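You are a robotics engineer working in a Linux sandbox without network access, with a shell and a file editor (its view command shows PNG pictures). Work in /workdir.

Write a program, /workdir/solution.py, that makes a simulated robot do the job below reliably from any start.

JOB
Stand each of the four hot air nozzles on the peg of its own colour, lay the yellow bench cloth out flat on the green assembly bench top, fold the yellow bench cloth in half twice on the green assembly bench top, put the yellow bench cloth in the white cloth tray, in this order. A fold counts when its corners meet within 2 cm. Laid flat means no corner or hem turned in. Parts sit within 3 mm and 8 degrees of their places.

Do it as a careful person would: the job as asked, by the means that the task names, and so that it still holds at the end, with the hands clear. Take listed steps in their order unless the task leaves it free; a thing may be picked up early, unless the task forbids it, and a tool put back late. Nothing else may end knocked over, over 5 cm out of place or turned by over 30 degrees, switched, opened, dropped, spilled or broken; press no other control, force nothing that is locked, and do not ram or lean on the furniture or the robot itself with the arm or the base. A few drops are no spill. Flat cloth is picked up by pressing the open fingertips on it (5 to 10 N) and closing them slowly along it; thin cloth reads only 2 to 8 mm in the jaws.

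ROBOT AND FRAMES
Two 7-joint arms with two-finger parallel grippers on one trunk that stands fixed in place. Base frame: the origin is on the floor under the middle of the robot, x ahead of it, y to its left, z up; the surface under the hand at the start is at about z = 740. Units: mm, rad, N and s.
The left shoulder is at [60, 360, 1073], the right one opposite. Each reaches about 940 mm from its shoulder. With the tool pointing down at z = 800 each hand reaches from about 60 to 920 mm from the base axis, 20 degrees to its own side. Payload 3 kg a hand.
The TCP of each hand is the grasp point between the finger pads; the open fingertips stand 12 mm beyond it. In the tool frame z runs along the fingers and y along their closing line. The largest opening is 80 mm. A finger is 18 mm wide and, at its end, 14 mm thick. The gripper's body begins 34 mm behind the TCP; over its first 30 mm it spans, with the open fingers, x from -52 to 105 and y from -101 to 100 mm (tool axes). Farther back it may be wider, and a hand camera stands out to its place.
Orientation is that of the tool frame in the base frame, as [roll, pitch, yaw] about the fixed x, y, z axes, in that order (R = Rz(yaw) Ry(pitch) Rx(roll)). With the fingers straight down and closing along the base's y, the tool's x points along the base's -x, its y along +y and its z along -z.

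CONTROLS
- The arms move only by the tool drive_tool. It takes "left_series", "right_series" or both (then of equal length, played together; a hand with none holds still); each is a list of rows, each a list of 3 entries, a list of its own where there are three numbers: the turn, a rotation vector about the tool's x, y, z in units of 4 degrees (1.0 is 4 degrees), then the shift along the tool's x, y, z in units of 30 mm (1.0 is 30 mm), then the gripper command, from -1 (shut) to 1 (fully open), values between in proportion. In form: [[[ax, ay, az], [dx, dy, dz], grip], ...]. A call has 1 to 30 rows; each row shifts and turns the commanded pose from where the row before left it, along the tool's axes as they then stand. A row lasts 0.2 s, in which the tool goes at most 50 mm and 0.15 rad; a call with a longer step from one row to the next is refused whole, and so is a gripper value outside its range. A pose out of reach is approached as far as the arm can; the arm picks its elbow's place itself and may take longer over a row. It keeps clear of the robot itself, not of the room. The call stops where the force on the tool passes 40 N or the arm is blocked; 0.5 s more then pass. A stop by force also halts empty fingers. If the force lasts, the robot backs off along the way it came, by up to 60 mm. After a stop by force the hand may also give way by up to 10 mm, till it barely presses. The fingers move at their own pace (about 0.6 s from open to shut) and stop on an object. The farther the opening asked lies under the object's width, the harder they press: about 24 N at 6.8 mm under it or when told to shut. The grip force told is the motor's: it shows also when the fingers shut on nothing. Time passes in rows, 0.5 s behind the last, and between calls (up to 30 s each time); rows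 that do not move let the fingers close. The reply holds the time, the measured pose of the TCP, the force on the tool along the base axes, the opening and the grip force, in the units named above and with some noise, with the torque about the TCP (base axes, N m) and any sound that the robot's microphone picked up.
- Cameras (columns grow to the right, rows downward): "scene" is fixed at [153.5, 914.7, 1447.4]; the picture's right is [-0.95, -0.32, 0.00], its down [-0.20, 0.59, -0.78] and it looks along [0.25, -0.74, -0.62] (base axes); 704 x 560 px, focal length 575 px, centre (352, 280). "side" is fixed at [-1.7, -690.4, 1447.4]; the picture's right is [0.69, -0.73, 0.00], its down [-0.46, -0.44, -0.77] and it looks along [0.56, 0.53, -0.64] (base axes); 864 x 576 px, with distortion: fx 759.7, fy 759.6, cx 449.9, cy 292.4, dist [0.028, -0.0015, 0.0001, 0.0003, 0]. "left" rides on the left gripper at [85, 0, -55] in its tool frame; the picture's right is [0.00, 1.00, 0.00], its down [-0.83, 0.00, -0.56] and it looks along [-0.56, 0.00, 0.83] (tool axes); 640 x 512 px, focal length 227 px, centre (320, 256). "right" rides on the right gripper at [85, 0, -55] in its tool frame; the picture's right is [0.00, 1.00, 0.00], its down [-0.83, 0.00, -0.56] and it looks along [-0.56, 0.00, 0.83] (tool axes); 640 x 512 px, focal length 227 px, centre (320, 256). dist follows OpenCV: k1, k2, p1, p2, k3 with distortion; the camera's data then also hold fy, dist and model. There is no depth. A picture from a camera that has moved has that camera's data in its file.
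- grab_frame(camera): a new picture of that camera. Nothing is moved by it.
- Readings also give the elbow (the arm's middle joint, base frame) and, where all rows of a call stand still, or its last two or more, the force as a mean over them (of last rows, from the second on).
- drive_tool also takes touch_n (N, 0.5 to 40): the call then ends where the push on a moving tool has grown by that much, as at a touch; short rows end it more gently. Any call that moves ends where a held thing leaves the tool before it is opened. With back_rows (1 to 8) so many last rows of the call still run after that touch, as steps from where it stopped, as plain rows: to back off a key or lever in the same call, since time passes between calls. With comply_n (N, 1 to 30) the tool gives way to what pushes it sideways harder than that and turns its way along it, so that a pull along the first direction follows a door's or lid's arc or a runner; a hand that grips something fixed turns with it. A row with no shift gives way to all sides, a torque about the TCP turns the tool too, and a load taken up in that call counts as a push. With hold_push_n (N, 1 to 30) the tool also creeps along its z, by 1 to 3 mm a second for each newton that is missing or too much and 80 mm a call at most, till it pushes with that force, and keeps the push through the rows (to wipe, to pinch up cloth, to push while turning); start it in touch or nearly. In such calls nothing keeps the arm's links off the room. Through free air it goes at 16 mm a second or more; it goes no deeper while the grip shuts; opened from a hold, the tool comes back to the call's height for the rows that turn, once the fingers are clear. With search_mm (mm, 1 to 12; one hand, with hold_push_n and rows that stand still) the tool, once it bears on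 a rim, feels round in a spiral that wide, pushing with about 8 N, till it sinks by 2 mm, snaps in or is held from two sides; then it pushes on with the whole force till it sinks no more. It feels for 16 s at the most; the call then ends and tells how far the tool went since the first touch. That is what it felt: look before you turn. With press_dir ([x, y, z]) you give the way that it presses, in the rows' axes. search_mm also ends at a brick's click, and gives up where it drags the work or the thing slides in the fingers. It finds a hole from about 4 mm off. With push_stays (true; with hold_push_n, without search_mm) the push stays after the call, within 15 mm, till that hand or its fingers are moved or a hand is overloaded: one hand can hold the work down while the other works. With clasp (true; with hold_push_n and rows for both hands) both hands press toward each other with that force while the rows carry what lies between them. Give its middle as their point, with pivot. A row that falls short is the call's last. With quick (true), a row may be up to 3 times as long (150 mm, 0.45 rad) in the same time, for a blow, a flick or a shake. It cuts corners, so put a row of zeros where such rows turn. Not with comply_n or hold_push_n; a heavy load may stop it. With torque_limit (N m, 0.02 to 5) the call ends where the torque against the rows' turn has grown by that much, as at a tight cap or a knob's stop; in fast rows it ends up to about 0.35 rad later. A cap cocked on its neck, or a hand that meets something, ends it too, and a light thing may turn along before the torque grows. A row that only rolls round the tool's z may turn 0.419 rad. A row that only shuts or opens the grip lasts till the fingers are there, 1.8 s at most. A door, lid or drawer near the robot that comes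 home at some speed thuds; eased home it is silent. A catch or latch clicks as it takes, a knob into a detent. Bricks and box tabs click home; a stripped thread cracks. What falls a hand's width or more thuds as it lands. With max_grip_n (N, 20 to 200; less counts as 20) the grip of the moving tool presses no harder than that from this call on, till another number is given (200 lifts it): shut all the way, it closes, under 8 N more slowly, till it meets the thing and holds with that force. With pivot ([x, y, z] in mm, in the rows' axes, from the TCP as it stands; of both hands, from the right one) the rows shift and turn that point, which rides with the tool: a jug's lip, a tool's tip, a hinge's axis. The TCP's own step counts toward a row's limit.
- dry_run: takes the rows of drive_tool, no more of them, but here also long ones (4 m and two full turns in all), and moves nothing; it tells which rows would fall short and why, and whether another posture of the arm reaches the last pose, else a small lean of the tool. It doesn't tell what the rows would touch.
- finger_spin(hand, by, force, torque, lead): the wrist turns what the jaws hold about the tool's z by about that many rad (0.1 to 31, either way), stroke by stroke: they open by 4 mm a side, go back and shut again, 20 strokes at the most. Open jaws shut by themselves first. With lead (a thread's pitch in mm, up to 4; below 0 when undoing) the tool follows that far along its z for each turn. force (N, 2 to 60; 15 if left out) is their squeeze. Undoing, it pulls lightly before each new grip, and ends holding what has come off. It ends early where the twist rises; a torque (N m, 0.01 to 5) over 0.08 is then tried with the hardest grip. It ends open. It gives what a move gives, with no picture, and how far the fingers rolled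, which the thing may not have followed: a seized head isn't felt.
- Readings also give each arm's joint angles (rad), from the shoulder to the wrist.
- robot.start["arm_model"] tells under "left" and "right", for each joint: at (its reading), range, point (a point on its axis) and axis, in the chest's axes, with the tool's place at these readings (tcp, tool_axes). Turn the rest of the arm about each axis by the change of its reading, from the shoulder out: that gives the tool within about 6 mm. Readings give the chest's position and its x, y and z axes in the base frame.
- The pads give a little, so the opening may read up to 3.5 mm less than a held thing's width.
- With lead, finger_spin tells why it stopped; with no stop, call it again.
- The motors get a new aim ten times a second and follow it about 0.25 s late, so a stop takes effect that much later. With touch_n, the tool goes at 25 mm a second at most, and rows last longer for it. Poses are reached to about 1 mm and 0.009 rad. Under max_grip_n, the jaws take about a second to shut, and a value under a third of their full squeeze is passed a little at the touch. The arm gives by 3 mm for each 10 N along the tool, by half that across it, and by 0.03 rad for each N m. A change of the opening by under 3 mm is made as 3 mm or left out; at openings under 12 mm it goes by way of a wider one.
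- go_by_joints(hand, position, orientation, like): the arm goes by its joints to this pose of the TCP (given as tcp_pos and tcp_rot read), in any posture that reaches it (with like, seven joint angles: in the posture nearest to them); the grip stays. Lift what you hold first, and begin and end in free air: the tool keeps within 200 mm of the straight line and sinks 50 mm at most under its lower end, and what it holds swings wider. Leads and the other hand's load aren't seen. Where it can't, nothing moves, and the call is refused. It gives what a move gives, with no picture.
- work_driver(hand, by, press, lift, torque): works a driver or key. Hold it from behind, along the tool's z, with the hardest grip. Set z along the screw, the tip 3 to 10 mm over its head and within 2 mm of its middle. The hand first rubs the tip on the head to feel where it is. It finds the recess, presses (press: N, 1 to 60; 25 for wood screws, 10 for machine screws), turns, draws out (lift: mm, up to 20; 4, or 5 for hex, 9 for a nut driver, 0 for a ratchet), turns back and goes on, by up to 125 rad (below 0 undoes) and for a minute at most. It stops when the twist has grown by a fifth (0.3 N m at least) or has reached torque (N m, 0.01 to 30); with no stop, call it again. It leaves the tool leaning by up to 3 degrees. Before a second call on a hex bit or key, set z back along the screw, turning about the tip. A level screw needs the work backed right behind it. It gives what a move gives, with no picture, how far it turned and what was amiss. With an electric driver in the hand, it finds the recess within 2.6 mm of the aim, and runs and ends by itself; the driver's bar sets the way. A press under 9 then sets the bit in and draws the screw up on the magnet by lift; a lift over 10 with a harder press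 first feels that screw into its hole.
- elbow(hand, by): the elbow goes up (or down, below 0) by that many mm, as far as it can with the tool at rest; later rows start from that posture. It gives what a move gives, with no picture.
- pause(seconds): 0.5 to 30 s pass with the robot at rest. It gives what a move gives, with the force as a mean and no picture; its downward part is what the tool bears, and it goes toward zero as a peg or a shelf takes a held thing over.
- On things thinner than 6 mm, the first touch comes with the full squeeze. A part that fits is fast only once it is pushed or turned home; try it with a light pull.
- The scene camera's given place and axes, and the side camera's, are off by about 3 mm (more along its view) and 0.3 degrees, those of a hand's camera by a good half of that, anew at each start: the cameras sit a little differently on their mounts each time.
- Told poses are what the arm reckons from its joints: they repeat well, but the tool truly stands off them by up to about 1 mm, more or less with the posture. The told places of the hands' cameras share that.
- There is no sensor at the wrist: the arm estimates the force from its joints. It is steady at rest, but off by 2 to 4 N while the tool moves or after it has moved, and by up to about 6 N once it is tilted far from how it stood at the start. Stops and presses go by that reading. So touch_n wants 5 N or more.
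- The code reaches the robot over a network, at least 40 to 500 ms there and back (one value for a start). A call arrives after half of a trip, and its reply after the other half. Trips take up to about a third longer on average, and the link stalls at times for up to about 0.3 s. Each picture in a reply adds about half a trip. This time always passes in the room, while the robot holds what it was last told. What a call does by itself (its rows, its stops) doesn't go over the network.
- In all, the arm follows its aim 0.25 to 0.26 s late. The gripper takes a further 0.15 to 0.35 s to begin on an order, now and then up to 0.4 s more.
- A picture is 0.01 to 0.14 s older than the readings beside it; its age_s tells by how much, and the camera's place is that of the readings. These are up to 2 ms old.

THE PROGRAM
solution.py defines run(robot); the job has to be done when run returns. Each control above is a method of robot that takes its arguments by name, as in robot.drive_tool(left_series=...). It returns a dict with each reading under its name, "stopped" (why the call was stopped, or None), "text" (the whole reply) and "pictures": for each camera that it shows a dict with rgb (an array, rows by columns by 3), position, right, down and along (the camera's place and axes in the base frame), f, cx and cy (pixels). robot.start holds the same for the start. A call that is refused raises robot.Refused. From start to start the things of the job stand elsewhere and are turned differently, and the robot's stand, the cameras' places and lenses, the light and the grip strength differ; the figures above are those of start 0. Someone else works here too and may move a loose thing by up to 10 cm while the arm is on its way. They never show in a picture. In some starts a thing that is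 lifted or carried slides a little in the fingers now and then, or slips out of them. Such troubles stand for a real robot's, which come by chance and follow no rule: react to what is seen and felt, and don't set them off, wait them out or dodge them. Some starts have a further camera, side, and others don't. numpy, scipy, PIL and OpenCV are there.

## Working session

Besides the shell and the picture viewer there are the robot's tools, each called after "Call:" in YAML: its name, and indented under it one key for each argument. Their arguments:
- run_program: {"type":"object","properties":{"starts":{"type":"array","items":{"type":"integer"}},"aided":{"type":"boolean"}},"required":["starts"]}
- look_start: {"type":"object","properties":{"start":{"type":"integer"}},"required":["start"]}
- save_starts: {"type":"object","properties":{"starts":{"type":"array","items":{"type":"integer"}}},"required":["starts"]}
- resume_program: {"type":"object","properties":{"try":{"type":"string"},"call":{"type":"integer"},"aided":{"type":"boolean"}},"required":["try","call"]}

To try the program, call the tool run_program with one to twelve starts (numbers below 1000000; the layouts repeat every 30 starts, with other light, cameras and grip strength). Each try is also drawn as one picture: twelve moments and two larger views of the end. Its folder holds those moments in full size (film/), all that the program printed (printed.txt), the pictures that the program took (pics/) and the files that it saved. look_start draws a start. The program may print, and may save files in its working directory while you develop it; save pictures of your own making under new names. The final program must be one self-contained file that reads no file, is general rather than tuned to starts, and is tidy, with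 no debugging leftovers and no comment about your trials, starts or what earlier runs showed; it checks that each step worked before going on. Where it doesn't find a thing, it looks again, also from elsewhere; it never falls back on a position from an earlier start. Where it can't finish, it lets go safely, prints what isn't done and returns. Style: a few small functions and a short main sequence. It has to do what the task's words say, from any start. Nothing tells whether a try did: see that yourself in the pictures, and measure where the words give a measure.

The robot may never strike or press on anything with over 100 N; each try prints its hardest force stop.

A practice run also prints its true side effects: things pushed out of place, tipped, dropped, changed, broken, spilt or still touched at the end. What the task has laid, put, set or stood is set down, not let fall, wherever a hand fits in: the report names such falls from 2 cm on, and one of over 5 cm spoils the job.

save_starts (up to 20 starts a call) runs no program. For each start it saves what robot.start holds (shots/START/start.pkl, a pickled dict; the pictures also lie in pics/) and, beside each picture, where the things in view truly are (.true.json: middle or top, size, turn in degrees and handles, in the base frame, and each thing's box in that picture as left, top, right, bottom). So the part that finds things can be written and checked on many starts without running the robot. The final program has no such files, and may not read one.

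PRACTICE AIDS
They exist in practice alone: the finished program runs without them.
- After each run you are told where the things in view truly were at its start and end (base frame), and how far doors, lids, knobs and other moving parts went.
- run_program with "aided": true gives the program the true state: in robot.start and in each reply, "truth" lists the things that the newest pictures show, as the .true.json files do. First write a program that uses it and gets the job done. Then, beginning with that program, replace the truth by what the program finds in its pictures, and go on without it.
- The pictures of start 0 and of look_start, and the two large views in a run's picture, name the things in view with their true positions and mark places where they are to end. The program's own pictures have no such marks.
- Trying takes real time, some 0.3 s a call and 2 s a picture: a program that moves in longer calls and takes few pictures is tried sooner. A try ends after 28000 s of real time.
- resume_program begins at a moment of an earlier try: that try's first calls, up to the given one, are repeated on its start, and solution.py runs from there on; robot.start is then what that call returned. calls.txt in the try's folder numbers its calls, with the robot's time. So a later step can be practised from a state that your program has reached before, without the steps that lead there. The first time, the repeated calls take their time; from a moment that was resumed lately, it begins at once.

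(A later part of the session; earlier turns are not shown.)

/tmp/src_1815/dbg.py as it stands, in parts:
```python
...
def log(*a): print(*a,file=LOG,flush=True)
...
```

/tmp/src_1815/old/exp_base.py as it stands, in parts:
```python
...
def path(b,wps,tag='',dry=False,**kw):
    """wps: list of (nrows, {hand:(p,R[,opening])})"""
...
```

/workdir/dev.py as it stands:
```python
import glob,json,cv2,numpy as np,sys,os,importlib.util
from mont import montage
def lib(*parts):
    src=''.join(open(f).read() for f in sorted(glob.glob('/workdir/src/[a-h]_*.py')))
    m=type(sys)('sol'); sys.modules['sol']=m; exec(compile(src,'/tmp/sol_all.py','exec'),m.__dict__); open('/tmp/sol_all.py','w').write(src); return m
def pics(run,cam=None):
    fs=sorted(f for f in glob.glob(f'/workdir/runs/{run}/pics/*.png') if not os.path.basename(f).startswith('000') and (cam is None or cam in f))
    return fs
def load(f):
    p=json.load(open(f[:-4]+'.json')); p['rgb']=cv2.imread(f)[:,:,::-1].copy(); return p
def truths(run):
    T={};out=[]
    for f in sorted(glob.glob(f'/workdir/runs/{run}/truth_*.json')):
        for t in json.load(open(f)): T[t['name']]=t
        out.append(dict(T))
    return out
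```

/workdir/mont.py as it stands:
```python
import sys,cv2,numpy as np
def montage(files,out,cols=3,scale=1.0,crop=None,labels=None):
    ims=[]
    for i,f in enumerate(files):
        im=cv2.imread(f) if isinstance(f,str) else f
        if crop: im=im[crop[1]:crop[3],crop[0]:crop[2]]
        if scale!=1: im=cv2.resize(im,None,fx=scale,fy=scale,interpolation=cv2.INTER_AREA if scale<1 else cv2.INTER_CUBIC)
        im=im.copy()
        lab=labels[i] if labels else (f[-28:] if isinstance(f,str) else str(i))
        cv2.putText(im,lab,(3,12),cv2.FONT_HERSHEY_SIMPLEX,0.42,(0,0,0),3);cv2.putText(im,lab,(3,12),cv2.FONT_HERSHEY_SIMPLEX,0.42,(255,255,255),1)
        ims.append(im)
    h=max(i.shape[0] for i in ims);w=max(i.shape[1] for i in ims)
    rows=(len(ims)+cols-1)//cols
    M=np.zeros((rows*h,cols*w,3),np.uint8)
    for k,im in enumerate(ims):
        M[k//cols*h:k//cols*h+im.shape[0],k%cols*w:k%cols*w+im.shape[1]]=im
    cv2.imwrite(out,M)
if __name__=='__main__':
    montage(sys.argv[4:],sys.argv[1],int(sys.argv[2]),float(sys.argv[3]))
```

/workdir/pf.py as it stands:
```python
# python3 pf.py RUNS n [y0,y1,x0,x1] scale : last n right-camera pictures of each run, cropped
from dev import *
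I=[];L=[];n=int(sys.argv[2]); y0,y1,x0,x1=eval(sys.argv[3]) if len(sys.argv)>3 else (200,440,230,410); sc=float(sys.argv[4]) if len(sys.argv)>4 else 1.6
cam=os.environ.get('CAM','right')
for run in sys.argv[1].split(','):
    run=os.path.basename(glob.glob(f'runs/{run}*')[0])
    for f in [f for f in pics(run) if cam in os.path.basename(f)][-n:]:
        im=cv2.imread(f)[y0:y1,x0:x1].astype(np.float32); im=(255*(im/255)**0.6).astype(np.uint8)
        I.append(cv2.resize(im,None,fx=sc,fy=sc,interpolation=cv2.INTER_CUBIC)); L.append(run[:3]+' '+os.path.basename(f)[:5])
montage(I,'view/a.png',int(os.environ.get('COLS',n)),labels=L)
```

```bash
cd /workdir; for d in runs/0[6-9]* runs/1[0-2]*; do f=$d/printed.txt; if grep -q "fold2\|meet" $f 2>/dev/null; then echo "$(basename $d): $(head -1 $f | cut -c1-110) => $(grep -h "^got\|^both\|^shut" $f | tail -1 | cut -c1-90) | $(grep -h "meet" $f | head -1 | cut -c1-130)"; fi; done; python3 cs.py '0[6-9]*' 2>/dev/null | grep -A1 "fold_again" | cut -c1-260 | grep -v "^--" | tail -40
```

```text
062_start10: solution.py:724: RuntimeWarning: Mean of empty slice. =>  | m(p.quad[1]-p.quad[0],axis=-1)),'W',short(np.linalg.norm(p.quad[:,1]-p.quad[:,0],axis=-1)),[i for i in range(3) if p.is_folded(i)]
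062_start20: solution.py:724: RuntimeWarning: Mean of empty slice. =>  | m(p.quad[1]-p.quad[0],axis=-1)),'W',short(np.linalg.norm(p.quad[:,1]-p.quad[:,0],axis=-1)),[i for i in range(3) if p.is_folded(i)]
065_start22: {'z': 790, 'way': ((36, 0, 80, 10), (36, 0, 80, 10), (100, 0, 80, 12), (100, 80, 80, 30))} =>  | meet [6, 14, 17, 17, 18, 21]
066_start22: {'z': 790, 'way': ((36, 0, 80, 10), (36, 0, 80, 10), (100, 0, 80, 12), (100, 80, 80, 30)), 'jaw': 62} =>  | meet [9, 69, 92, 98, 101, 106]
067_start22: {'z': 785, 'roll': 35, 'x': 200, 'jaw': 46, 'way': ((14, 0, 30, 10), (14, 0, 30, 10), (70, 15, 30, 12), (70, 8 =>  | meet [9, 28, 75, 82, 89, 94]
068_start22: {} =>  | meet [10, 10, 15, 17, 18, 27]
069_start22: {'stop': 38, 'push': 28, 'rise': 11} =>  | meet [29, 40, 66, 73, 82, 100]
070_start22: {'stop': 18, 'rise': 7} =>  | meet [8, 11, 12, 16, 20, 24]
071_start22: {'z': 762, 'way': ((15, 25, 0, 12), (51, 25, 80, 10), (51, 25, 80, 10), (115, 25, 80, 12), (115, 100, 80, 30)) =>  | meet [3, 12, 13, 14, 19, 20]
072_start22: {'z': 790, 'ahead': -7} =>  | meet [10, 11, 13, 15, 18, 22]
073_start22: {'ahead': 0} stow_b {} =>  | meet [3, 5, 7, 11, 12, 13]
074_start22: {'ahead': 2, 'inset': 13} stow_c {} =>  | meet [6, 9, 14, 37, 39, 44]
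075_start22: {'ahead': 0, 'inset': 3} stow_b {'off': -28} =>  | meet [8, 8, 12, 13, 15, 21]
076_start22: {'ahead': 0.5, 'inset': 3, 'stop': 12, 'rise': 6} stow_b {'off': -10, 'drag': 25} =>  | meet [3, 11, 12, 12, 14, 16]
077_start22: {'ahead': 2, 'inset': 5} stow_b {'off': 0, 'depth': 42} =>  | meet [9, 10, 19, 38, 42, 50]
078_start22: {'ahead': 1, 'inset': 6, 'push': 14, 'rise': 6} stow_b {'off': 20, 'depth': 42} =>  | meet [6, 13, 17, 40, 45, 54]
079_start22: {'ahead': 2, 'inset': 6, 'stop': 27, 'rise': 8} stow_b {'off': 10, 'depth': 42} =>  | meet [7, 29, 104, 106, 128, 130]
080_start22: {'ahead': -2, 'inset': 6, 'stop': 27, 'rise': 8} stow_b {'off': 25, 'depth': 38} =>  | meet [3, 9, 12, 15, 20, 20]
089_start16: ridge {} => got [[133,-93,1],[-134,-87,1],[-122,-96,2],[129,-95,2]] 4.0 3.0 | fold2 [217. 156. -62.] [[1,-7,3],[-11,2,1],[-12,-2,2],[22,7,1]] meet [4, 13, 14, 25, 33, 35]
090_start16: ridge {'first': 835, 'fwd': 22, 'inset': 22} => got [[129,-84,1],[-134,-75,1],[-128,-80,2],[108,-90,2]] 3.6 4.0 | fold2 [212. 158. -63.] [[-9,-6,1],[-12,-1,1],[-12,-2,2],[33,9,1]] meet [1, 5, 5, 45, 46, 47]
092_start16: peel {} => got [[127,-111,1],[-133,-105,1],[-131,-110,1],[128,-114,3]] 2.6 3.6 | fold2 [219. 155. -61.] [[0,1,2],[-3,3,2],[-3,-2,3],[6,-2,1]] meet [4, 5, 5, 6, 9, 10]
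094_start16: {} stow2 {} =>  | fold2 [218. 158. -61.] [[1,0,3],[-5,4,2],[-3,-1,3],[7,-3,2]] meet [4, 6, 7, 7, 10, 14]
095_start16: stow3 {} =>  | tray [313. 161. -10.] [[25,-40,15],[-45,43,5],[-24,40,7],[44,-43,36]] meet [21, 29, 94, 109, 112, 128]
096_start16: stow4 {} =>  | tray [220. 158. -11.] [[1,-5,7],[-7,5,6],[-3,9,8],[8,-9,6]] meet [5, 9, 13, 14, 21, 22]
097_start16: stow5 {'h': 880} =>  | tray [214. 160. -10.] [[3,-5,7],[-8,7,5],[-5,1,7],[10,-3,5]] meet [7, 8, 10, 15, 17, 21]
098_start16: stow5 {'full': True, 'diag': True} =>  | tray [184. 183.  16.] [[-1,-5,10],[9,-2,10],[-12,13,5],[4,-6,17]] meet [9, 9, 10, 22, 26, 27]
099_start16: stow6 {'s': 0} =>  | tray [216. 161. -17.] [[-1,0,7],[-8,6,7],[7,-4,8],[1,-2,6]] meet [3, 6, 9, 9, 13, 18]
100_start16: stow6 {'s': 45} =>  | tray [222. 160.  -9.] [[0,-4,7],[-7,7,6],[1,5,9],[6,-8,7]] meet [7, 8, 9, 13, 14, 20]
101_start16: stow6 {'s': 0, 'h': 840} =>  | tray [215. 160. -21.] [[-1,0,7],[-7,5,7],[7,-2,9],[1,-3,6]] meet [3, 7, 8, 9, 11, 16]
102_start16: stow6 {'s': 0, 'h': 790} =>  | tray [217. 169. -17.] [[-1,0,7],[-8,5,7],[11,-5,7],[-1,-1,5]] meet [2, 9, 10, 12, 13, 21]
103_start16: stow6 {'s': -35, 'h': 815} =>  | tray [224. 160. -22.] [[-6,2,7],[-7,3,8],[15,-10,5],[-2,5,5]] meet [2, 5, 6, 22, 24, 25]
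104_start16: stow6 {'s': 20, 'h': 820, 'step': 12} =>  | tray [214. 162. -14.] [[1,-5,7],[-7,5,6],[0,8,9],[6,-8,6]] meet [6, 9, 12, 13, 16, 18]
105_start16: stow6 {'s': 8, 'h': 880, 'slope': 1.1} =>  | tray [212. 171. -14.] [[-6,-4,7],[-12,4,7],[14,1,10],[4,-1,5]] meet [10, 10, 11, 17, 20, 26]
106_start16: stow6 {'s': 8, 'h': 840, 'depth': 24} =>  | tray [216. 155. -17.] [[2,-1,7],[-4,5,6],[-3,0,7],[5,-4,6]] meet [4, 5, 5, 9, 9, 13]
107_start16: stow6 {'s': 8, 'h': 840, 'low': 765, 'step': 40} =>  | tray [213. 162. -16.] [[-1,-4,7],[-8,5,7],[6,5,10],[3,-6,6]] meet [4, 11, 11, 12, 14, 15]
108_start16: stow6 {'s': 0, 'h': 830, 'depth': 19} =>  | tray [215. 155. -17.] [[2,-1,6],[-3,5,6],[-4,-1,7],[5,-3,5]] meet [4, 5, 5, 8, 10, 12]
109_start16: stow6 {'s': 0, 'h': 830, 'depth': 27} =>  | tray [216. 155. -18.] [[1,-1,6],[-4,4,6],[-3,-1,7],[5,-2,5]] meet [4, 5, 5, 8, 8, 11]
110_start16: stow6 {'s': 15, 'h': 830, 'depth': 22} =>  | tray [216. 155. -15.] [[1,-1,7],[-4,5,7],[-2,0,8],[5,-4,6]] meet [4, 4, 6, 8, 9, 13]
112_start3: fold3 {} => got [[-139,-92,1],[137,-99,3],[136,-102,6],[-126,-98,2]] 35.6 3.8 | fold2 [212. 162. -57.] [[-5,2,5],[-4,-4,1],[6,-2,1],[3,4,8]] meet [7, 9, 10, 11, 12, 13]
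113_start3: fold3 {'mode': 'pinch'} => got [[-144,-89,1],[146,-97,3],[125,-109,7],[-129,-96,4]] 35.6 2.2 | fold2 [261. 208. -57.] [[-67,56,1],[73,82,1],[0,-71,1],[-6,-67,5]] meet [8, 138, 143, 144, 170, 170]
115_start3: fold4 {} => got [[-135,-95,1],[134,-101,3],[122,-109,7],[-119,-102,3]] 35.6 2.7 | fold2 [213. 157. -59.] [[-7,-3,4],[0,-6,1],[11,-3,1],[-4,12,7]] meet [9, 11, 15, 19, 19, 22]
116_start3: fold5 {} => got [[-143,-90,1],[146,-96,3],[131,-106,6],[-128,-98,3]] 35.6 2.2 | fold2 [248. 220. -62.] [[-74,50,2],[74,88,1],[1,-70,1],[-1,-67,6]] meet [6, 138, 142, 153, 172, 174]
117_start3: fold5 {'regrip': False, 'back': 9, 'first': 6, 'tilt': 25} => got [[-144,-89,1],[147,-95,3],[131,-108,7],[-128,-100,3]] 35.6 2.2 | fold2 [253. 222. -60.] [[-70,61,14],[63,84,1],[6,-75,1],[0,-69,5]] meet [9, 135, 148, 156, 166, 169]
118_start3: valley {} => got [[-144,-99,1],[147,-100,3],[131,-103,12],[-140,-104,3]] 2.4 1.6 | fold2 [216. 179. -62.] [[-32,-27,1],[116,82,19],[-55,-24,9],[-29,-31,3]] meet [6, 24, 27, 184, 185, 201]
119_start3: slidefold {} => got [[-139,-124,1],[137,-132,2],[130,-145,8],[-123,-139,2]] 35.6 2.7 | fold2 [271. 190. -59.] [[-21,23,10],[24,110,1],[-1,-70,1],[-3,-63,8]] meet [10, 88, 95, 99, 175, 182]
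121_start3: slowfold {} =>  | fold2 [215. 179. -64.] [[-27,14,1],[9,-2,2],[15,-8,1],[3,-4,8]] meet [9, 9, 15, 36, 40, 48]
122_start3: towfold {} => got [[-136,-76,1],[143,-73,5],[135,-70,8],[-123,-74,3]] 1.9 2.7 | fold2 [261. 191. -58.] [[-50,48,1],[64,112,2],[-6,-84,1],[-7,-75,6]] meet [10, 130, 131, 139, 200, 208]
123_start3: backfold {} => got [[-145,8,1],[146,3,3],[134,-4,6],[-127,1,3]] 37.5 2.4 | fold2 [273. 191. -59.] [[-15,21,6],[30,120,2],[-5,-74,1],[-10,-67,7]] meet [10, 88, 95, 109, 191, 196]
124_start3: walk {} => both [[-145,-85,1],[145,-86,4],[126,-96,8],[-115,-99,3]] 4.1 9.5 | fold2 [234. 213. -65.] [[-28,45,19],[-27,31,1],[22,-33,1],[33,-43,2]] meet [15, 23, 81, 94, 95, 108]
125_start3: peel2 {} =>  | fold2 [215. 159. -60.] [[-2,-4,8],[-1,-5,1],[-8,13,1],[12,-4,8]] meet [7, 14, 14, 20, 20, 27]
127_start3: peel3 {} => got [[-146,-83,1],[145,-87,4],[115,-101,8],[-123,-90,4]] 2.2 3.2 | fold2 [277. 228. -60.] [[-77,58,4],[47,125,1],[26,-102,1],[4,-81,2]] meet [30, 141, 161, 190, 211, 228]
129_start3: peel5 {} => got [[-129,-94,1],[137,-88,3],[120,-97,6],[-114,-95,6]] 3.0 1.9 | fold2 [272. 191. -61.] [[-39,44,9],[23,123,1],[14,-92,1],[1,-75,3]] meet [22, 102, 125, 146, 200, 216]
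#153 [305,213,30] mid [530,-81] A63701 L [295,300] W [202,206] [1]  meet [8,22,282,285,296,299] 0.51 fold_again at[[-146,-98,1],[153,-100,1],[150,-101,9],[-131,-92,16]] p80:3+80:3 o2.9,2.9
#163 [219,172,-64] mid [601,-83] A33731 L [191,198] W [149,160] []  meet [16,26,28,35,44,50] 0.27 diagonal p36:2 l p36:3 r184 SLIP#187[take_tip<take_tip<take_diagonal<lay_flat]
#131 [304,213,30] mid [548,18] A63699 L [296,297] W [203,207] [1]  meet [2,3,296,296,297,298] 0.51 fold_again at[[-145,-98,1],[152,-101,1],[153,-104,2],[-144,-99,2]] p80:4+80:5 o3.5,5.1
#142 [219,156,-59] mid [627,13] A32898 L [208,211] W [149,147] [2]  meet [3,4,5,7,8,10] 0.26 at[[-135,-189,3],[-132,-186,2],[-126,-190,2],[-133,-188,5]] stow p44:7
#115 [303,211,29] mid [527,-66] A62769 L [291,301] W [204,204] [1]  meet [10,10,290,293,294,297] 0.51 fold_again at[[-144,-97,1],[152,-100,1],[150,-101,11],[-141,-104,6]] p80:4+80:6 o4.0,6.1
#126 [226,160,-57] mid [609,-72] A34002 L [208,209] W [137,155] [2]  meet [4,10,11,24,30,31] 0.28 at[[-136,-187,6],[-135,-183,5],[-126,-186,1],[-109,-201,8]] stow p44:4
#61 [301,215,29] mid [555,18] A62812 L [295,293] W [206,206] [1]  meet [3,5,296,297,297,298] 0.51 fold_again at[[150,-97,1],[-147,-92,1],[-147,-97,2],[150,-100,3]] p80:4+80:4 o4.0,4.0 rfar
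#72 [217,164,-62] mid [630,24] A33227 L [195,209] W [140,158] []  meet [3,7,10,17,23,26] 0.27 diagonal p36:0 SLIP#78[hold<pinch<pinch<take_tip<take_tip<take_diagonal<lay_flat]
#135 [305,216,29] mid [554,42] A64703 L [300,298] W [206,206] [1]  meet [7,10,293,293,296,296] 0.51 fold_again at[[-145,-95,11],[148,-98,7],[151,-98,1],[-145,-97,1]] p80:4+80:3 o4.3,3.5 rfar
#146 [218,172,-60] mid [627,49] A34685 L [190,214] W [151,168] []  meet [11,13,19,30,32,40] 0.27 diagonal p36:3 r larm p44:44 SLIP#160[hover<pinch<pinch<take_tip<take_tip<take_diagonal<lay_flat] larm
#94 [304,212,29] mid [548,44] A63151 L [295,301] W [202,205] [1]  meet [5,6,296,296,298,299] 0.51 fold_again at[[-147,-95,1],[151,-101,3],[152,-103,8],[-145,-99,3]] p80:4+80:4 o3.5,4.6 rfar
#105 [222,152,-60] mid [632,61] A31523 L [210,209] W [140,140] [2]  meet [4,7,9,9,12,14] 0.26 at[[-79,-190,9],[-79,-195,2],[-73,-200,1],[-75,-191,10]] stow p48:2
#96 [304,215,30] mid [552,27] A64212 L [299,297] W [207,208] [1]  meet [6,7,293,294,296,297] 0.51 fold_again at[[-146,-96,6],[151,-98,1],[150,-102,7],[-143,-99,11]] p80:4+80:5 o3.8,4.9 rfar
#106 [220,155,-62] mid [635,34] A32627 L [208,211] W [149,146] [2]  meet [4,7,9,12,17,19] 0.26 at[[-88,-189,12],[-83,-187,7],[-75,-194,1],[-87,-187,15]] stow F#111 p48:3
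```

```bash
cd /workdir; for s in 4 16 27 29; do grep -n "STEP fold_again\|STEP stow" runs/138_start$s/log.txt | head -2 | tr '\n' ' '; echo; done; cat > pq.py <<'EOF'
# python3 pq.py RUN:first:last ... right pics (+left) between log call numbers
from dev import *
I=[];L=[]
for a in sys.argv[1:]:
    run,lo,hi=a.split(':'); run=os.path.basename(glob.glob(f'runs/{run}*')[0])
    G=[(int(m[1]),m[2]) for m in re.finditer(r'#(\d+) pic (\w+)',open(f'runs/{run}/log.txt').read())]
    P=[f for f in pics(run) if not os.path.basename(f).startswith('000')][-len(G):]
    for (n,cam),f in zip(G,P):
        if int(lo)<=n<=int(hi):
            im=cv2.imread(f)
            if cam=='right' or os.environ.get('FULL'): im=im[60:440,130:510].astype(np.float32); im=(255*(im/255)**0.7).astype(np.uint8)
            else:
                m=(im[...,2].astype(int)-im[...,0]>50); m[380:]=0; ys,xs=np.nonzero(m); cy,cx=int(np.median(ys)),int(np.median(xs)); r=int(os.environ.get('R',115))
                im=cv2.resize(im[max(cy-r,0):cy+r,cx-r:cx+r],(380,380),interpolation=cv2.INTER_CUBIC)
            sc=float(os.environ.get('SC',0.7)); I.append(cv2.resize(im,None,fx=sc,fy=sc,interpolation=cv2.INTER_AREA)); L.append(f'{run[9:]} #{n}')
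montage(I,'view/a.png',int(os.environ.get('COLS',7)),labels=L)
EOF
sed -i '2a import re' pq.py; python3 pq.py 138_start4:84:112 138_start16:100:128 138_start27:124:152 138_start29:81:109
```

```text
112:STEP fold_again t=241.2 #84 151:STEP stow t=303.7 #112 
133:STEP fold_again t=259.4 #100 172:STEP stow t=321.1 #128 
162:STEP fold_again t=328.3 #124 201:STEP stow t=379.9 #152 
107:STEP fold_again t=235.2 #81 145:STEP stow t=291.1 #109 
```

View /workdir/view/a.png

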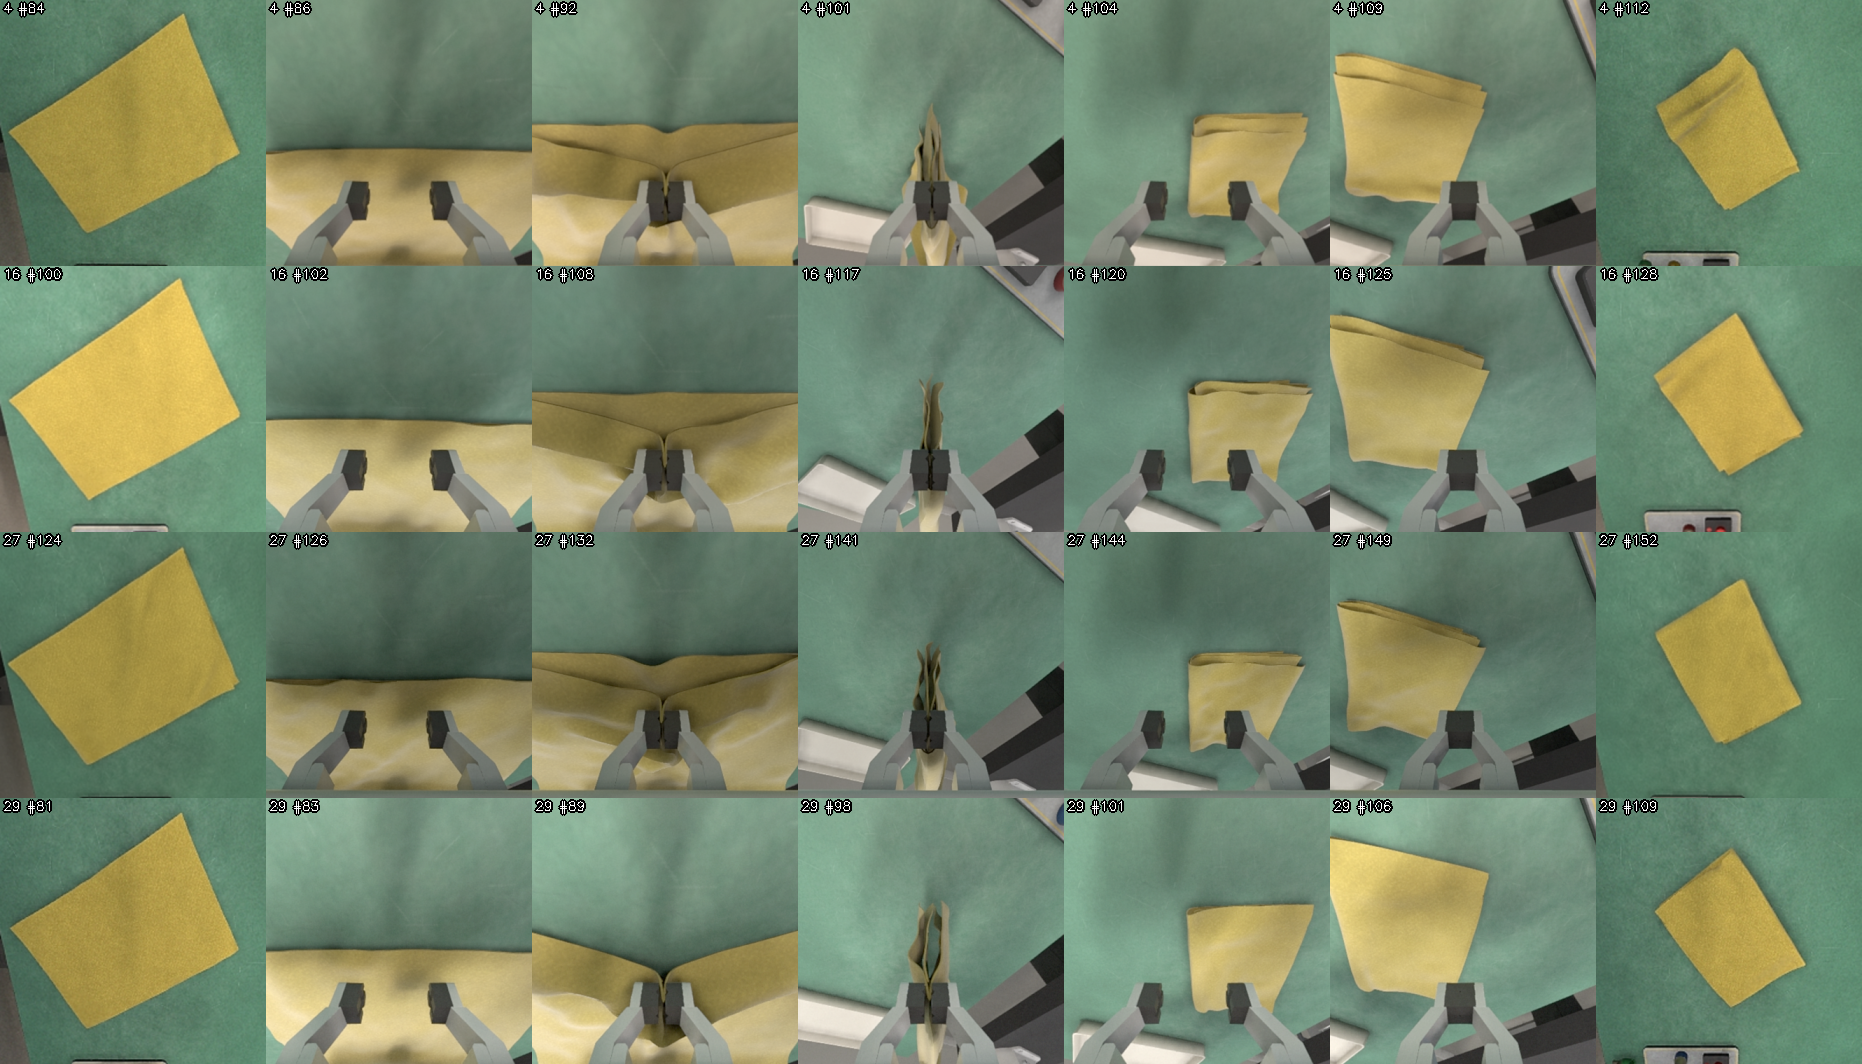

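```bash
cd /workdir; for r in 126 128 129 130 131 112 114; do echo "== $r"; cut -c1-150 runs/${r}_start3/printed.txt | head -12; done; CAM=right COLS=7 python3 pf.py 129,130,128,131 7 130,400,185,455 1.0
```

```text
== 126
peel3 {}
upper [[-143,-91,1],[146,-97,3],[132,-107,7],[-124,-104,2]] 39.7 3.0
back [[-143,-90,2],[146,-97,3],[125,-107,8],[-126,-96,5]] 39.7 40.0
  e1=edge(); print('edges',((e0-e.p)@way).round(1),((e1-e.p)@way).round(1))
  File "solution.py", line 1446, in <lambda>
    edge=lambda:cloth_patch(rig.look('right')).edge(e.p+15*way,-way)
                ^^^^^^^^^^^^^^^^^^^^^^^^^^^^^^^^^^^
AttributeError: 'NoneType' object has no attribute 'edge'

== 128
peel4 {}
hem [np.float64(3.5), np.float64(3.0)] hem [np.float64(6.0), np.float64(8.0)] at [[-144,-91,1],[147,-96,4],[106,-103,6],[-106,-95,6]] 79.7 40.0
lower [[-128,-99,1],[130,-104,3],[98,-108,7],[-98,-100,4]] 79.7 2.7
again [[-130,-98,1],[133,-103,4],[101,-107,8],[-102,-99,4]] 79.7 31.6
fore [[-135,-123,2],[132,-127,3],[99,-137,10],[-101,-131,5]] 79.7 3.8
over [[-135,-123,2],[132,-127,4],[99,-137,10],[-102,-129,4]] 39.7 21.9
got [[-119,-133,2],[118,-136,4],[86,-142,9],[-85,-135,6]] 39.7 4.3
hand: [rig.aim[hand].moved(25 * UP, step=13)] for hand in HANDS}); rig.aim |= {hand: rig.measured(hand) for hand in HANDS}; rig.look('right')
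    ~~~~^^^^^^^^^^^^^^^^^^^^^^^^^^^^^^^^^^^^^^^^^^^^^^^^^^^^^^^^^^^^^^^^^^^^^^^^
  File "solution.py", line 938, in hold
    raise Slipped
<run_path>.Slipped
== 129
peel5 {}
hem 6.5 5.5 hem 9.0 9.5 at [[-143,-85,2],[150,-82,4],[120,-91,5],[-108,-90,6]] 3.0 40.2
lower [[-128,-95,1],[134,-90,3],[114,-96,5],[-103,-95,4]] 3.0 2.7
again [[-128,-95,1],[134,-89,3],[113,-95,4],[-103,-94,4]] 3.0 13.8
dragged [[-129,-94,2],[137,-88,3],[123,-94,7],[-113,-96,6]] 3.0 13.8
[0.9, -0.4, 5.3] [-1.6, 3.8, 5.1]
got [[-129,-94,1],[137,-88,3],[120,-97,6],[-114,-95,6]] 3.0 1.9
hung [[-62,-3,1],[73,44,6],[16,-96,56],[10,-83,51]] 3.0 1.9
fold2 [272. 191. -61.] [[-39,44,9],[23,123,1],[14,-92,1],[1,-75,3]] meet [22, 102, 125, 146, 200, 216]
== 130
peel5 {'j2': 36, 'deep': 0, 'end': 4}
hem 6.5 5.5 hem 9.0 9.5 at [[-143,-85,2],[150,-82,4],[120,-91,5],[-108,-90,6]] 3.0 40.2
lower [[-128,-95,1],[133,-89,3],[115,-96,5],[-103,-95,4]] 3.0 2.7
again [[-128,-93,1],[140,-85,3],[122,-92,6],[-93,-89,3]] 3.0 35.6
dragged [[-130,-93,1],[143,-85,3],[131,-92,7],[-97,-90,5]] 3.0 35.6
[0.7, -1.2, 5.2] [-1.3, 3.9, 4.6]
got [[-130,-93,1],[143,-85,4],[117,-100,7],[-98,-91,5]] 3.0 2.2
hung [[-59,-18,2],[83,31,5],[0,-103,60],[-6,-88,52]] 3.0 2.2
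fold2 [267. 207. -58.] [[-49,30,17],[28,114,1],[17,-84,1],[4,-60,5]] meet [28, 104, 115, 132, 175, 198]
== 131
peel6 {}
hem 6.0 7.0 hem 7.0 6.5 at [[-143,-87,2],[148,-90,5],[110,-93,6],[-102,-88,5]] 1.9 39.7
again [[-130,-96,1],[131,-101,4],[100,-101,7],[-95,-93,6]] 1.9 32.4
up [[-130,-96,3],[124,-105,4],[88,-107,5],[-85,-91,6]] 1.9 3.0
fore [[-136,-133,3],[135,-131,4],[97,-133,8],[-98,-127,4]] 0.0 3.0
[-0.5, -1.2, 1.9] [-0.7, 1.5, 0.1]
over [[-136,-133,3],[135,-131,4],[97,-133,8],[-98,-127,5]] 0.0 24.0
got [[-136,-133,3],[136,-131,4],[95,-133,8],[-98,-127,4]] 0.0 3.0
hand: [rig.aim[hand].moved(25 * UP, step=13)] for hand in HANDS}); rig.aim |= {hand: rig.measured(hand) for hand in HANDS}; rig.look('right')
    ~~~~^^^^^^^^^^^^^^^^^^^^^^^^^^^^^^^^^^^^^^^^^^^^^^^^^^^^^^^^^^^^^^^^^^^^^^^^
  File "solution.py", line 938, in hold
    raise Slipped
== 112
fold3 {}
at [[-148,-89,1],[150,-94,3],[151,-97,8],[-146,-93,3]] 35.6 35.9
peeled [[-146,-88,1],[148,-92,3],[148,-94,8],[-140,-92,3]] 35.6 35.9
got [[-139,-92,1],[137,-99,3],[136,-102,6],[-126,-98,2]] 35.6 3.8
hung [[-6,-91,39],[2,-97,39],[11,-95,46],[-14,-91,51]] 1.6 1.9
fold2 [212. 162. -57.] [[-5,2,5],[-4,-4,1],[6,-2,1],[3,4,8]] meet [7, 9, 10, 11, 12, 13]
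== 114
probe {'kinds': [('p3', {}), ('rock', {'back': 10, 'rock': 15, 'inset': 3}), ('slow12', {'inset': 12, 'slow': 1}), ('rock', {'back': 10, 'rock': 15, '
p3 0 o 2.7 z 755.1 [8, 35] | rock -60 o 2.2 z 754.5 [2, 20] | slow12 60 o 2.4 z 755.3 [4, 37] | rock -30 o 3.2 z 755.0 [3, 36] | p3 30 o 2.7 z 755.0 [
```

```bash
cd /workdir; cat src/x39.py src/x36.py; cut -c1-150 runs/122_start3/printed.txt runs/119_start3/printed.txt; grep drive runs/122_start3/log.txt | sed 's/q\[[^]]*\]//g' | cut -c1-170 | head -9; awk '/STEP stow/{f=1} f{print; n++} n>12{exit}' runs/138_start29/log.txt | sed 's/q\[[^]]*\]//g' | cut -c1-120;  awk '/STEP stow/{f=1} f{print; n++} n>12{exit}' runs/138_start27/log.txt | sed 's/q\[[^]]*\]//g' | cut -c1-120
```

```text
def towfold(rig,lane,patch,inset=12,jaw=40,lj=40,push=10,lift=25,lead=6,v=5,jaws=(40,40,36.5,33,29,24,0,0),more=3,ahead=0):
    l=middle_grips(patch,12,ahead)['left'].pose.but(jaw=lj); r=middle_grips(patch,inset,ahead)['right'].pose.but(jaw=jaw); way=unit(l.p-r.p); t=bearing(way)-90; m=(l.p+r.p)/2
    s=lambda tag:snap(rig,tag,t,m)
    hover(rig,{'left':l,'right':r}); rig.move({'left':[l.at_height(760,step=8)],'right':[r.at_height(760,step=8)]},touch_n=12)
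    rig.go('right',*[rig.aim['right']]*5,hold_push_n=push); shut(rig,'left'); 
    rig.go('left',rig.aim['left'].moved(lift*UP-lift**2/380*way,step=13)); s('left')
    a,b=rig.aim['left'],rig.aim['right']; n=len(jaws)-1
    rig.move({'left':[a.moved((v*min(i+1,n)+lead*min(1,(i+1)/2))*way) for i in range(n+1)],'right':[b.moved(v*min(i+1,n)*way,jaw=min(j,jaw)) for i,j in enumerate(jaws)]})
    print(rig.reading['left_force'],rig.reading['right_force'],hand_line(rig)[1]); s('got')
    rig.go('right',rig.aim['right'].moved(lift*UP,step=13))
    return finish(rig,lane,t,more-lead)
def slidefold(rig,lane,patch,inset=12,jaws=(36,33,30,26,20,0,0),v=-6,push=10,more=3,jaw=36):
    l=middle_grips(patch,12,0)['left']; e=middle_grips(patch,0,0)['right'].pose; way=unit(l.pose.p-e.p); t=bearing(way)-90; m=(l.pose.p+e.p)/2
    s=lambda tag:snap(rig,tag,t,m); r=e.moved(inset*way,jaw=jaw)
    hover(rig,{'left':l.pose,'right':r}); rig.go('right',r.at_height(760,step=8),touch_n=12)
    p=rig.aim['right']; n=len(jaws)-1
    rig.go('right',*[p]*4,*[p.moved(v*min(i+1,n)*way,jaw=j) for i,j in enumerate(jaws)],p.moved(v*n*way,jaw=0),hold_push_n=push); s('got')
    if rig.opening('right')<2.8: print('single?')
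    d=(rig.aim['right'].p-p.p)@way
    rig.go('left',l.pose.moved(d*way).at_height(780)); rig.aim['left']=rig.measured('left'); rig.go('left',l.pose.moved(d*way).at_height(760,step=8)); shut(rig,'left')
    return finish(rig,lane,t,more)
towfold {}
left [[-147,-93,1],[150,-94,4],[149,-93,8],[-144,-95,3]] 5.9 40.0
[-0.4, -2.7, 0.5] [1.9, 0.4, 7.0] 189.71677414403135
got [[-136,-76,1],[143,-73,5],[135,-70,8],[-123,-74,3]] 1.9 2.7
hung [[-72,-47,2],[77,-26,4],[1,-111,47],[-6,-108,50]] 1.9 2.7
fold2 [261. 191. -58.] [[-50,48,1],[64,112,2],[-6,-84,1],[-7,-75,6]] meet [10, 130, 131, 139, 200, 208]
slidefold {}
got [[-139,-124,1],[137,-132,2],[130,-145,8],[-123,-139,2]] 35.6 2.7
single?
hung [[-24,-36,1],[70,25,5],[-5,-103,44],[-13,-104,47]] 1.9 2.4
fold2 [271. 190. -59.] [[-21,23,10],[24,110,1],[-1,-70,1],[-3,-63,8]] meet [10, 88, 95, 99, 175, 182]
[   8] #1 t=234.4 drive  |l [501.1, 124.8, 780.2] F[-0.9, -1.2, 0.8] o39.7  |r [592.4, -38.0, 780.1] F[0.1, 2.0, 0.3] o40.0  
[  12] #2 t=235.8 drive  |l [500.3, 123.4, 760.3] F[0.4, -1.1, 2.1] o39.7  |r [594.4, -37.1, 760.1] F[-0.1, 0.8, 0.9] o40.0  
[  17] #3 t=237.4 drive  |r [594.8, -37.1, 755.1] F[-2.1, -0.9, 9.9] o40.2  
[  50] #4 t=244.2 drive  |l [500.7, 122.6, 754.6] F[0.4, -1.4, 7.3] o6.2  
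[  56] #5 t=245.1 drive  |l [500.6, 121.8, 777.3] F[0.3, -0.1, -1.0] o5.9  
[  70] #7 t=247.9 drive  |l [480.2, 156.9, 777.1] F[-0.4, -2.7, 0.5] o1.9  |r [578.4, -6.3, 755.1] F[1.9, 0.4, 7.0] o2.7  
[  76] #9 t=249.0 drive  |r [577.0, -7.0, 775.3] F[-0.7, 2.1, -0.3] o2.7  
[  80] #10 t=249.9 drive  |l [480.6, 156.8, 801.9] F[0.4, -0.1, -1.8] o1.9  |r [576.0, -6.9, 800.4] F[-0.3, 0.2, 0.4] o2.7  
[  89] #12 t=251.7 drive  |l [481.1, 156.2, 931.8] F[0.4, -0.1, -0.3] o1.9  |r [575.2, -5.6, 932.1] F[0.0, 1.4, 0.0] o2.7  
STEP stow t=291.1 #109
[ 625] #110 t=294.1 drive  |l [644.8, 391.8, 1099.7] F[-0.5, 0.0, -0.7] o79.9  
[ 626] #111 pic left cloth [[615, -106, 743], [609, -109, 744], [612, -111, 745], [624, -102, 742]] 0.27
[ 629] #112 t=297.9 drive  |l [670.6, 54.5, 779.5] F[1.0, -0.4, -1.8] o32.0  
[ 632] #113 t=299.4 drive  |l [668.9, 53.8, 760.1] F[1.0, -0.4, -1.4] o32.0  
[ 642] #114 t=302.0 drive  |l [660.0, 46.6, 754.5] F[3.7, 3.2, 5.4] o2.0  
[ 646] #115 t=303.4 drive  |l [670.2, 54.4, 753.9] F[2.2, 1.3, 6.2] o41.9  
[ 654] #116 t=306.0 drive  |l [659.8, 46.7, 754.6] F[4.0, 1.7, 7.5] o2.0  
[ 659] #117 t=307.4 drive  |l [670.3, 54.8, 753.7] F[2.8, 2.6, 5.4] o51.5  
[ 668] #118 t=309.9 drive  |l [659.1, 45.1, 754.4] F[0.4, -0.1, 10.6] o2.0  
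[ 672] #119 t=311.3 drive  |l [671.5, 54.6, 753.8] F[4.3, 1.2, 7.6] o36.6  
[ 680] #120 t=313.9 drive  |l [658.9, 47.0, 754.7] F[3.7, 3.0, 4.1] o2.0  
[ 685] #121 t=315.2 drive  |l [669.3, 54.2, 754.0] F[3.1, -0.2, 1.8] o32.0  
STEP stow t=379.9 #152
[ 981] #153 t=382.4 drive  |l [598.8, 389.0, 1101.3] F[0.9, -1.4, 0.0] o79.9  
[ 982] #154 pic left cloth [[590, -84, 745], [586, -85, 747], [572, -83, 741], [608, -77, 741]] 0.27
[ 986] #155 t=386.2 drive  |l [655.9, 76.0, 780.3] F[-0.6, 0.1, 0.0] o31.8  
[ 988] #156 t=387.6 drive  |l [656.5, 77.5, 760.0] F[-0.3, -1.2, 1.6] o31.8  
[ 997] #157 t=390.0 drive  |l [646.2, 70.8, 755.5] F[3.4, 0.0, 6.3] o2.1  
[1000] #158 t=391.2 drive  |l [656.5, 77.2, 754.5] F[-0.2, 1.2, 4.4] o41.9  
[1008] #159 t=393.6 drive  |l [645.9, 70.4, 755.1] F[2.7, 1.0, 5.7] o2.1  
[1013] #160 t=395.3 drive  |l [657.2, 77.5, 753.9] F[0.6, 1.3, 4.5] o51.7  
[1022] #161 t=398.2 drive  |l [645.2, 68.9, 754.9] F[-0.5, 0.2, 10.8] o2.1  
[1027] #162 t=399.4 drive  |l [658.1, 77.9, 754.3] F[2.1, 1.9, 8.6] o36.5  
[1035] #163 t=401.8 drive  |l [644.9, 70.2, 754.9] F[2.2, 0.4, 4.0] o2.1  
[1040] #164 t=403.0 drive  |l [656.6, 77.7, 754.6] F[-0.5, -0.4, 3.9] o32.1  
```

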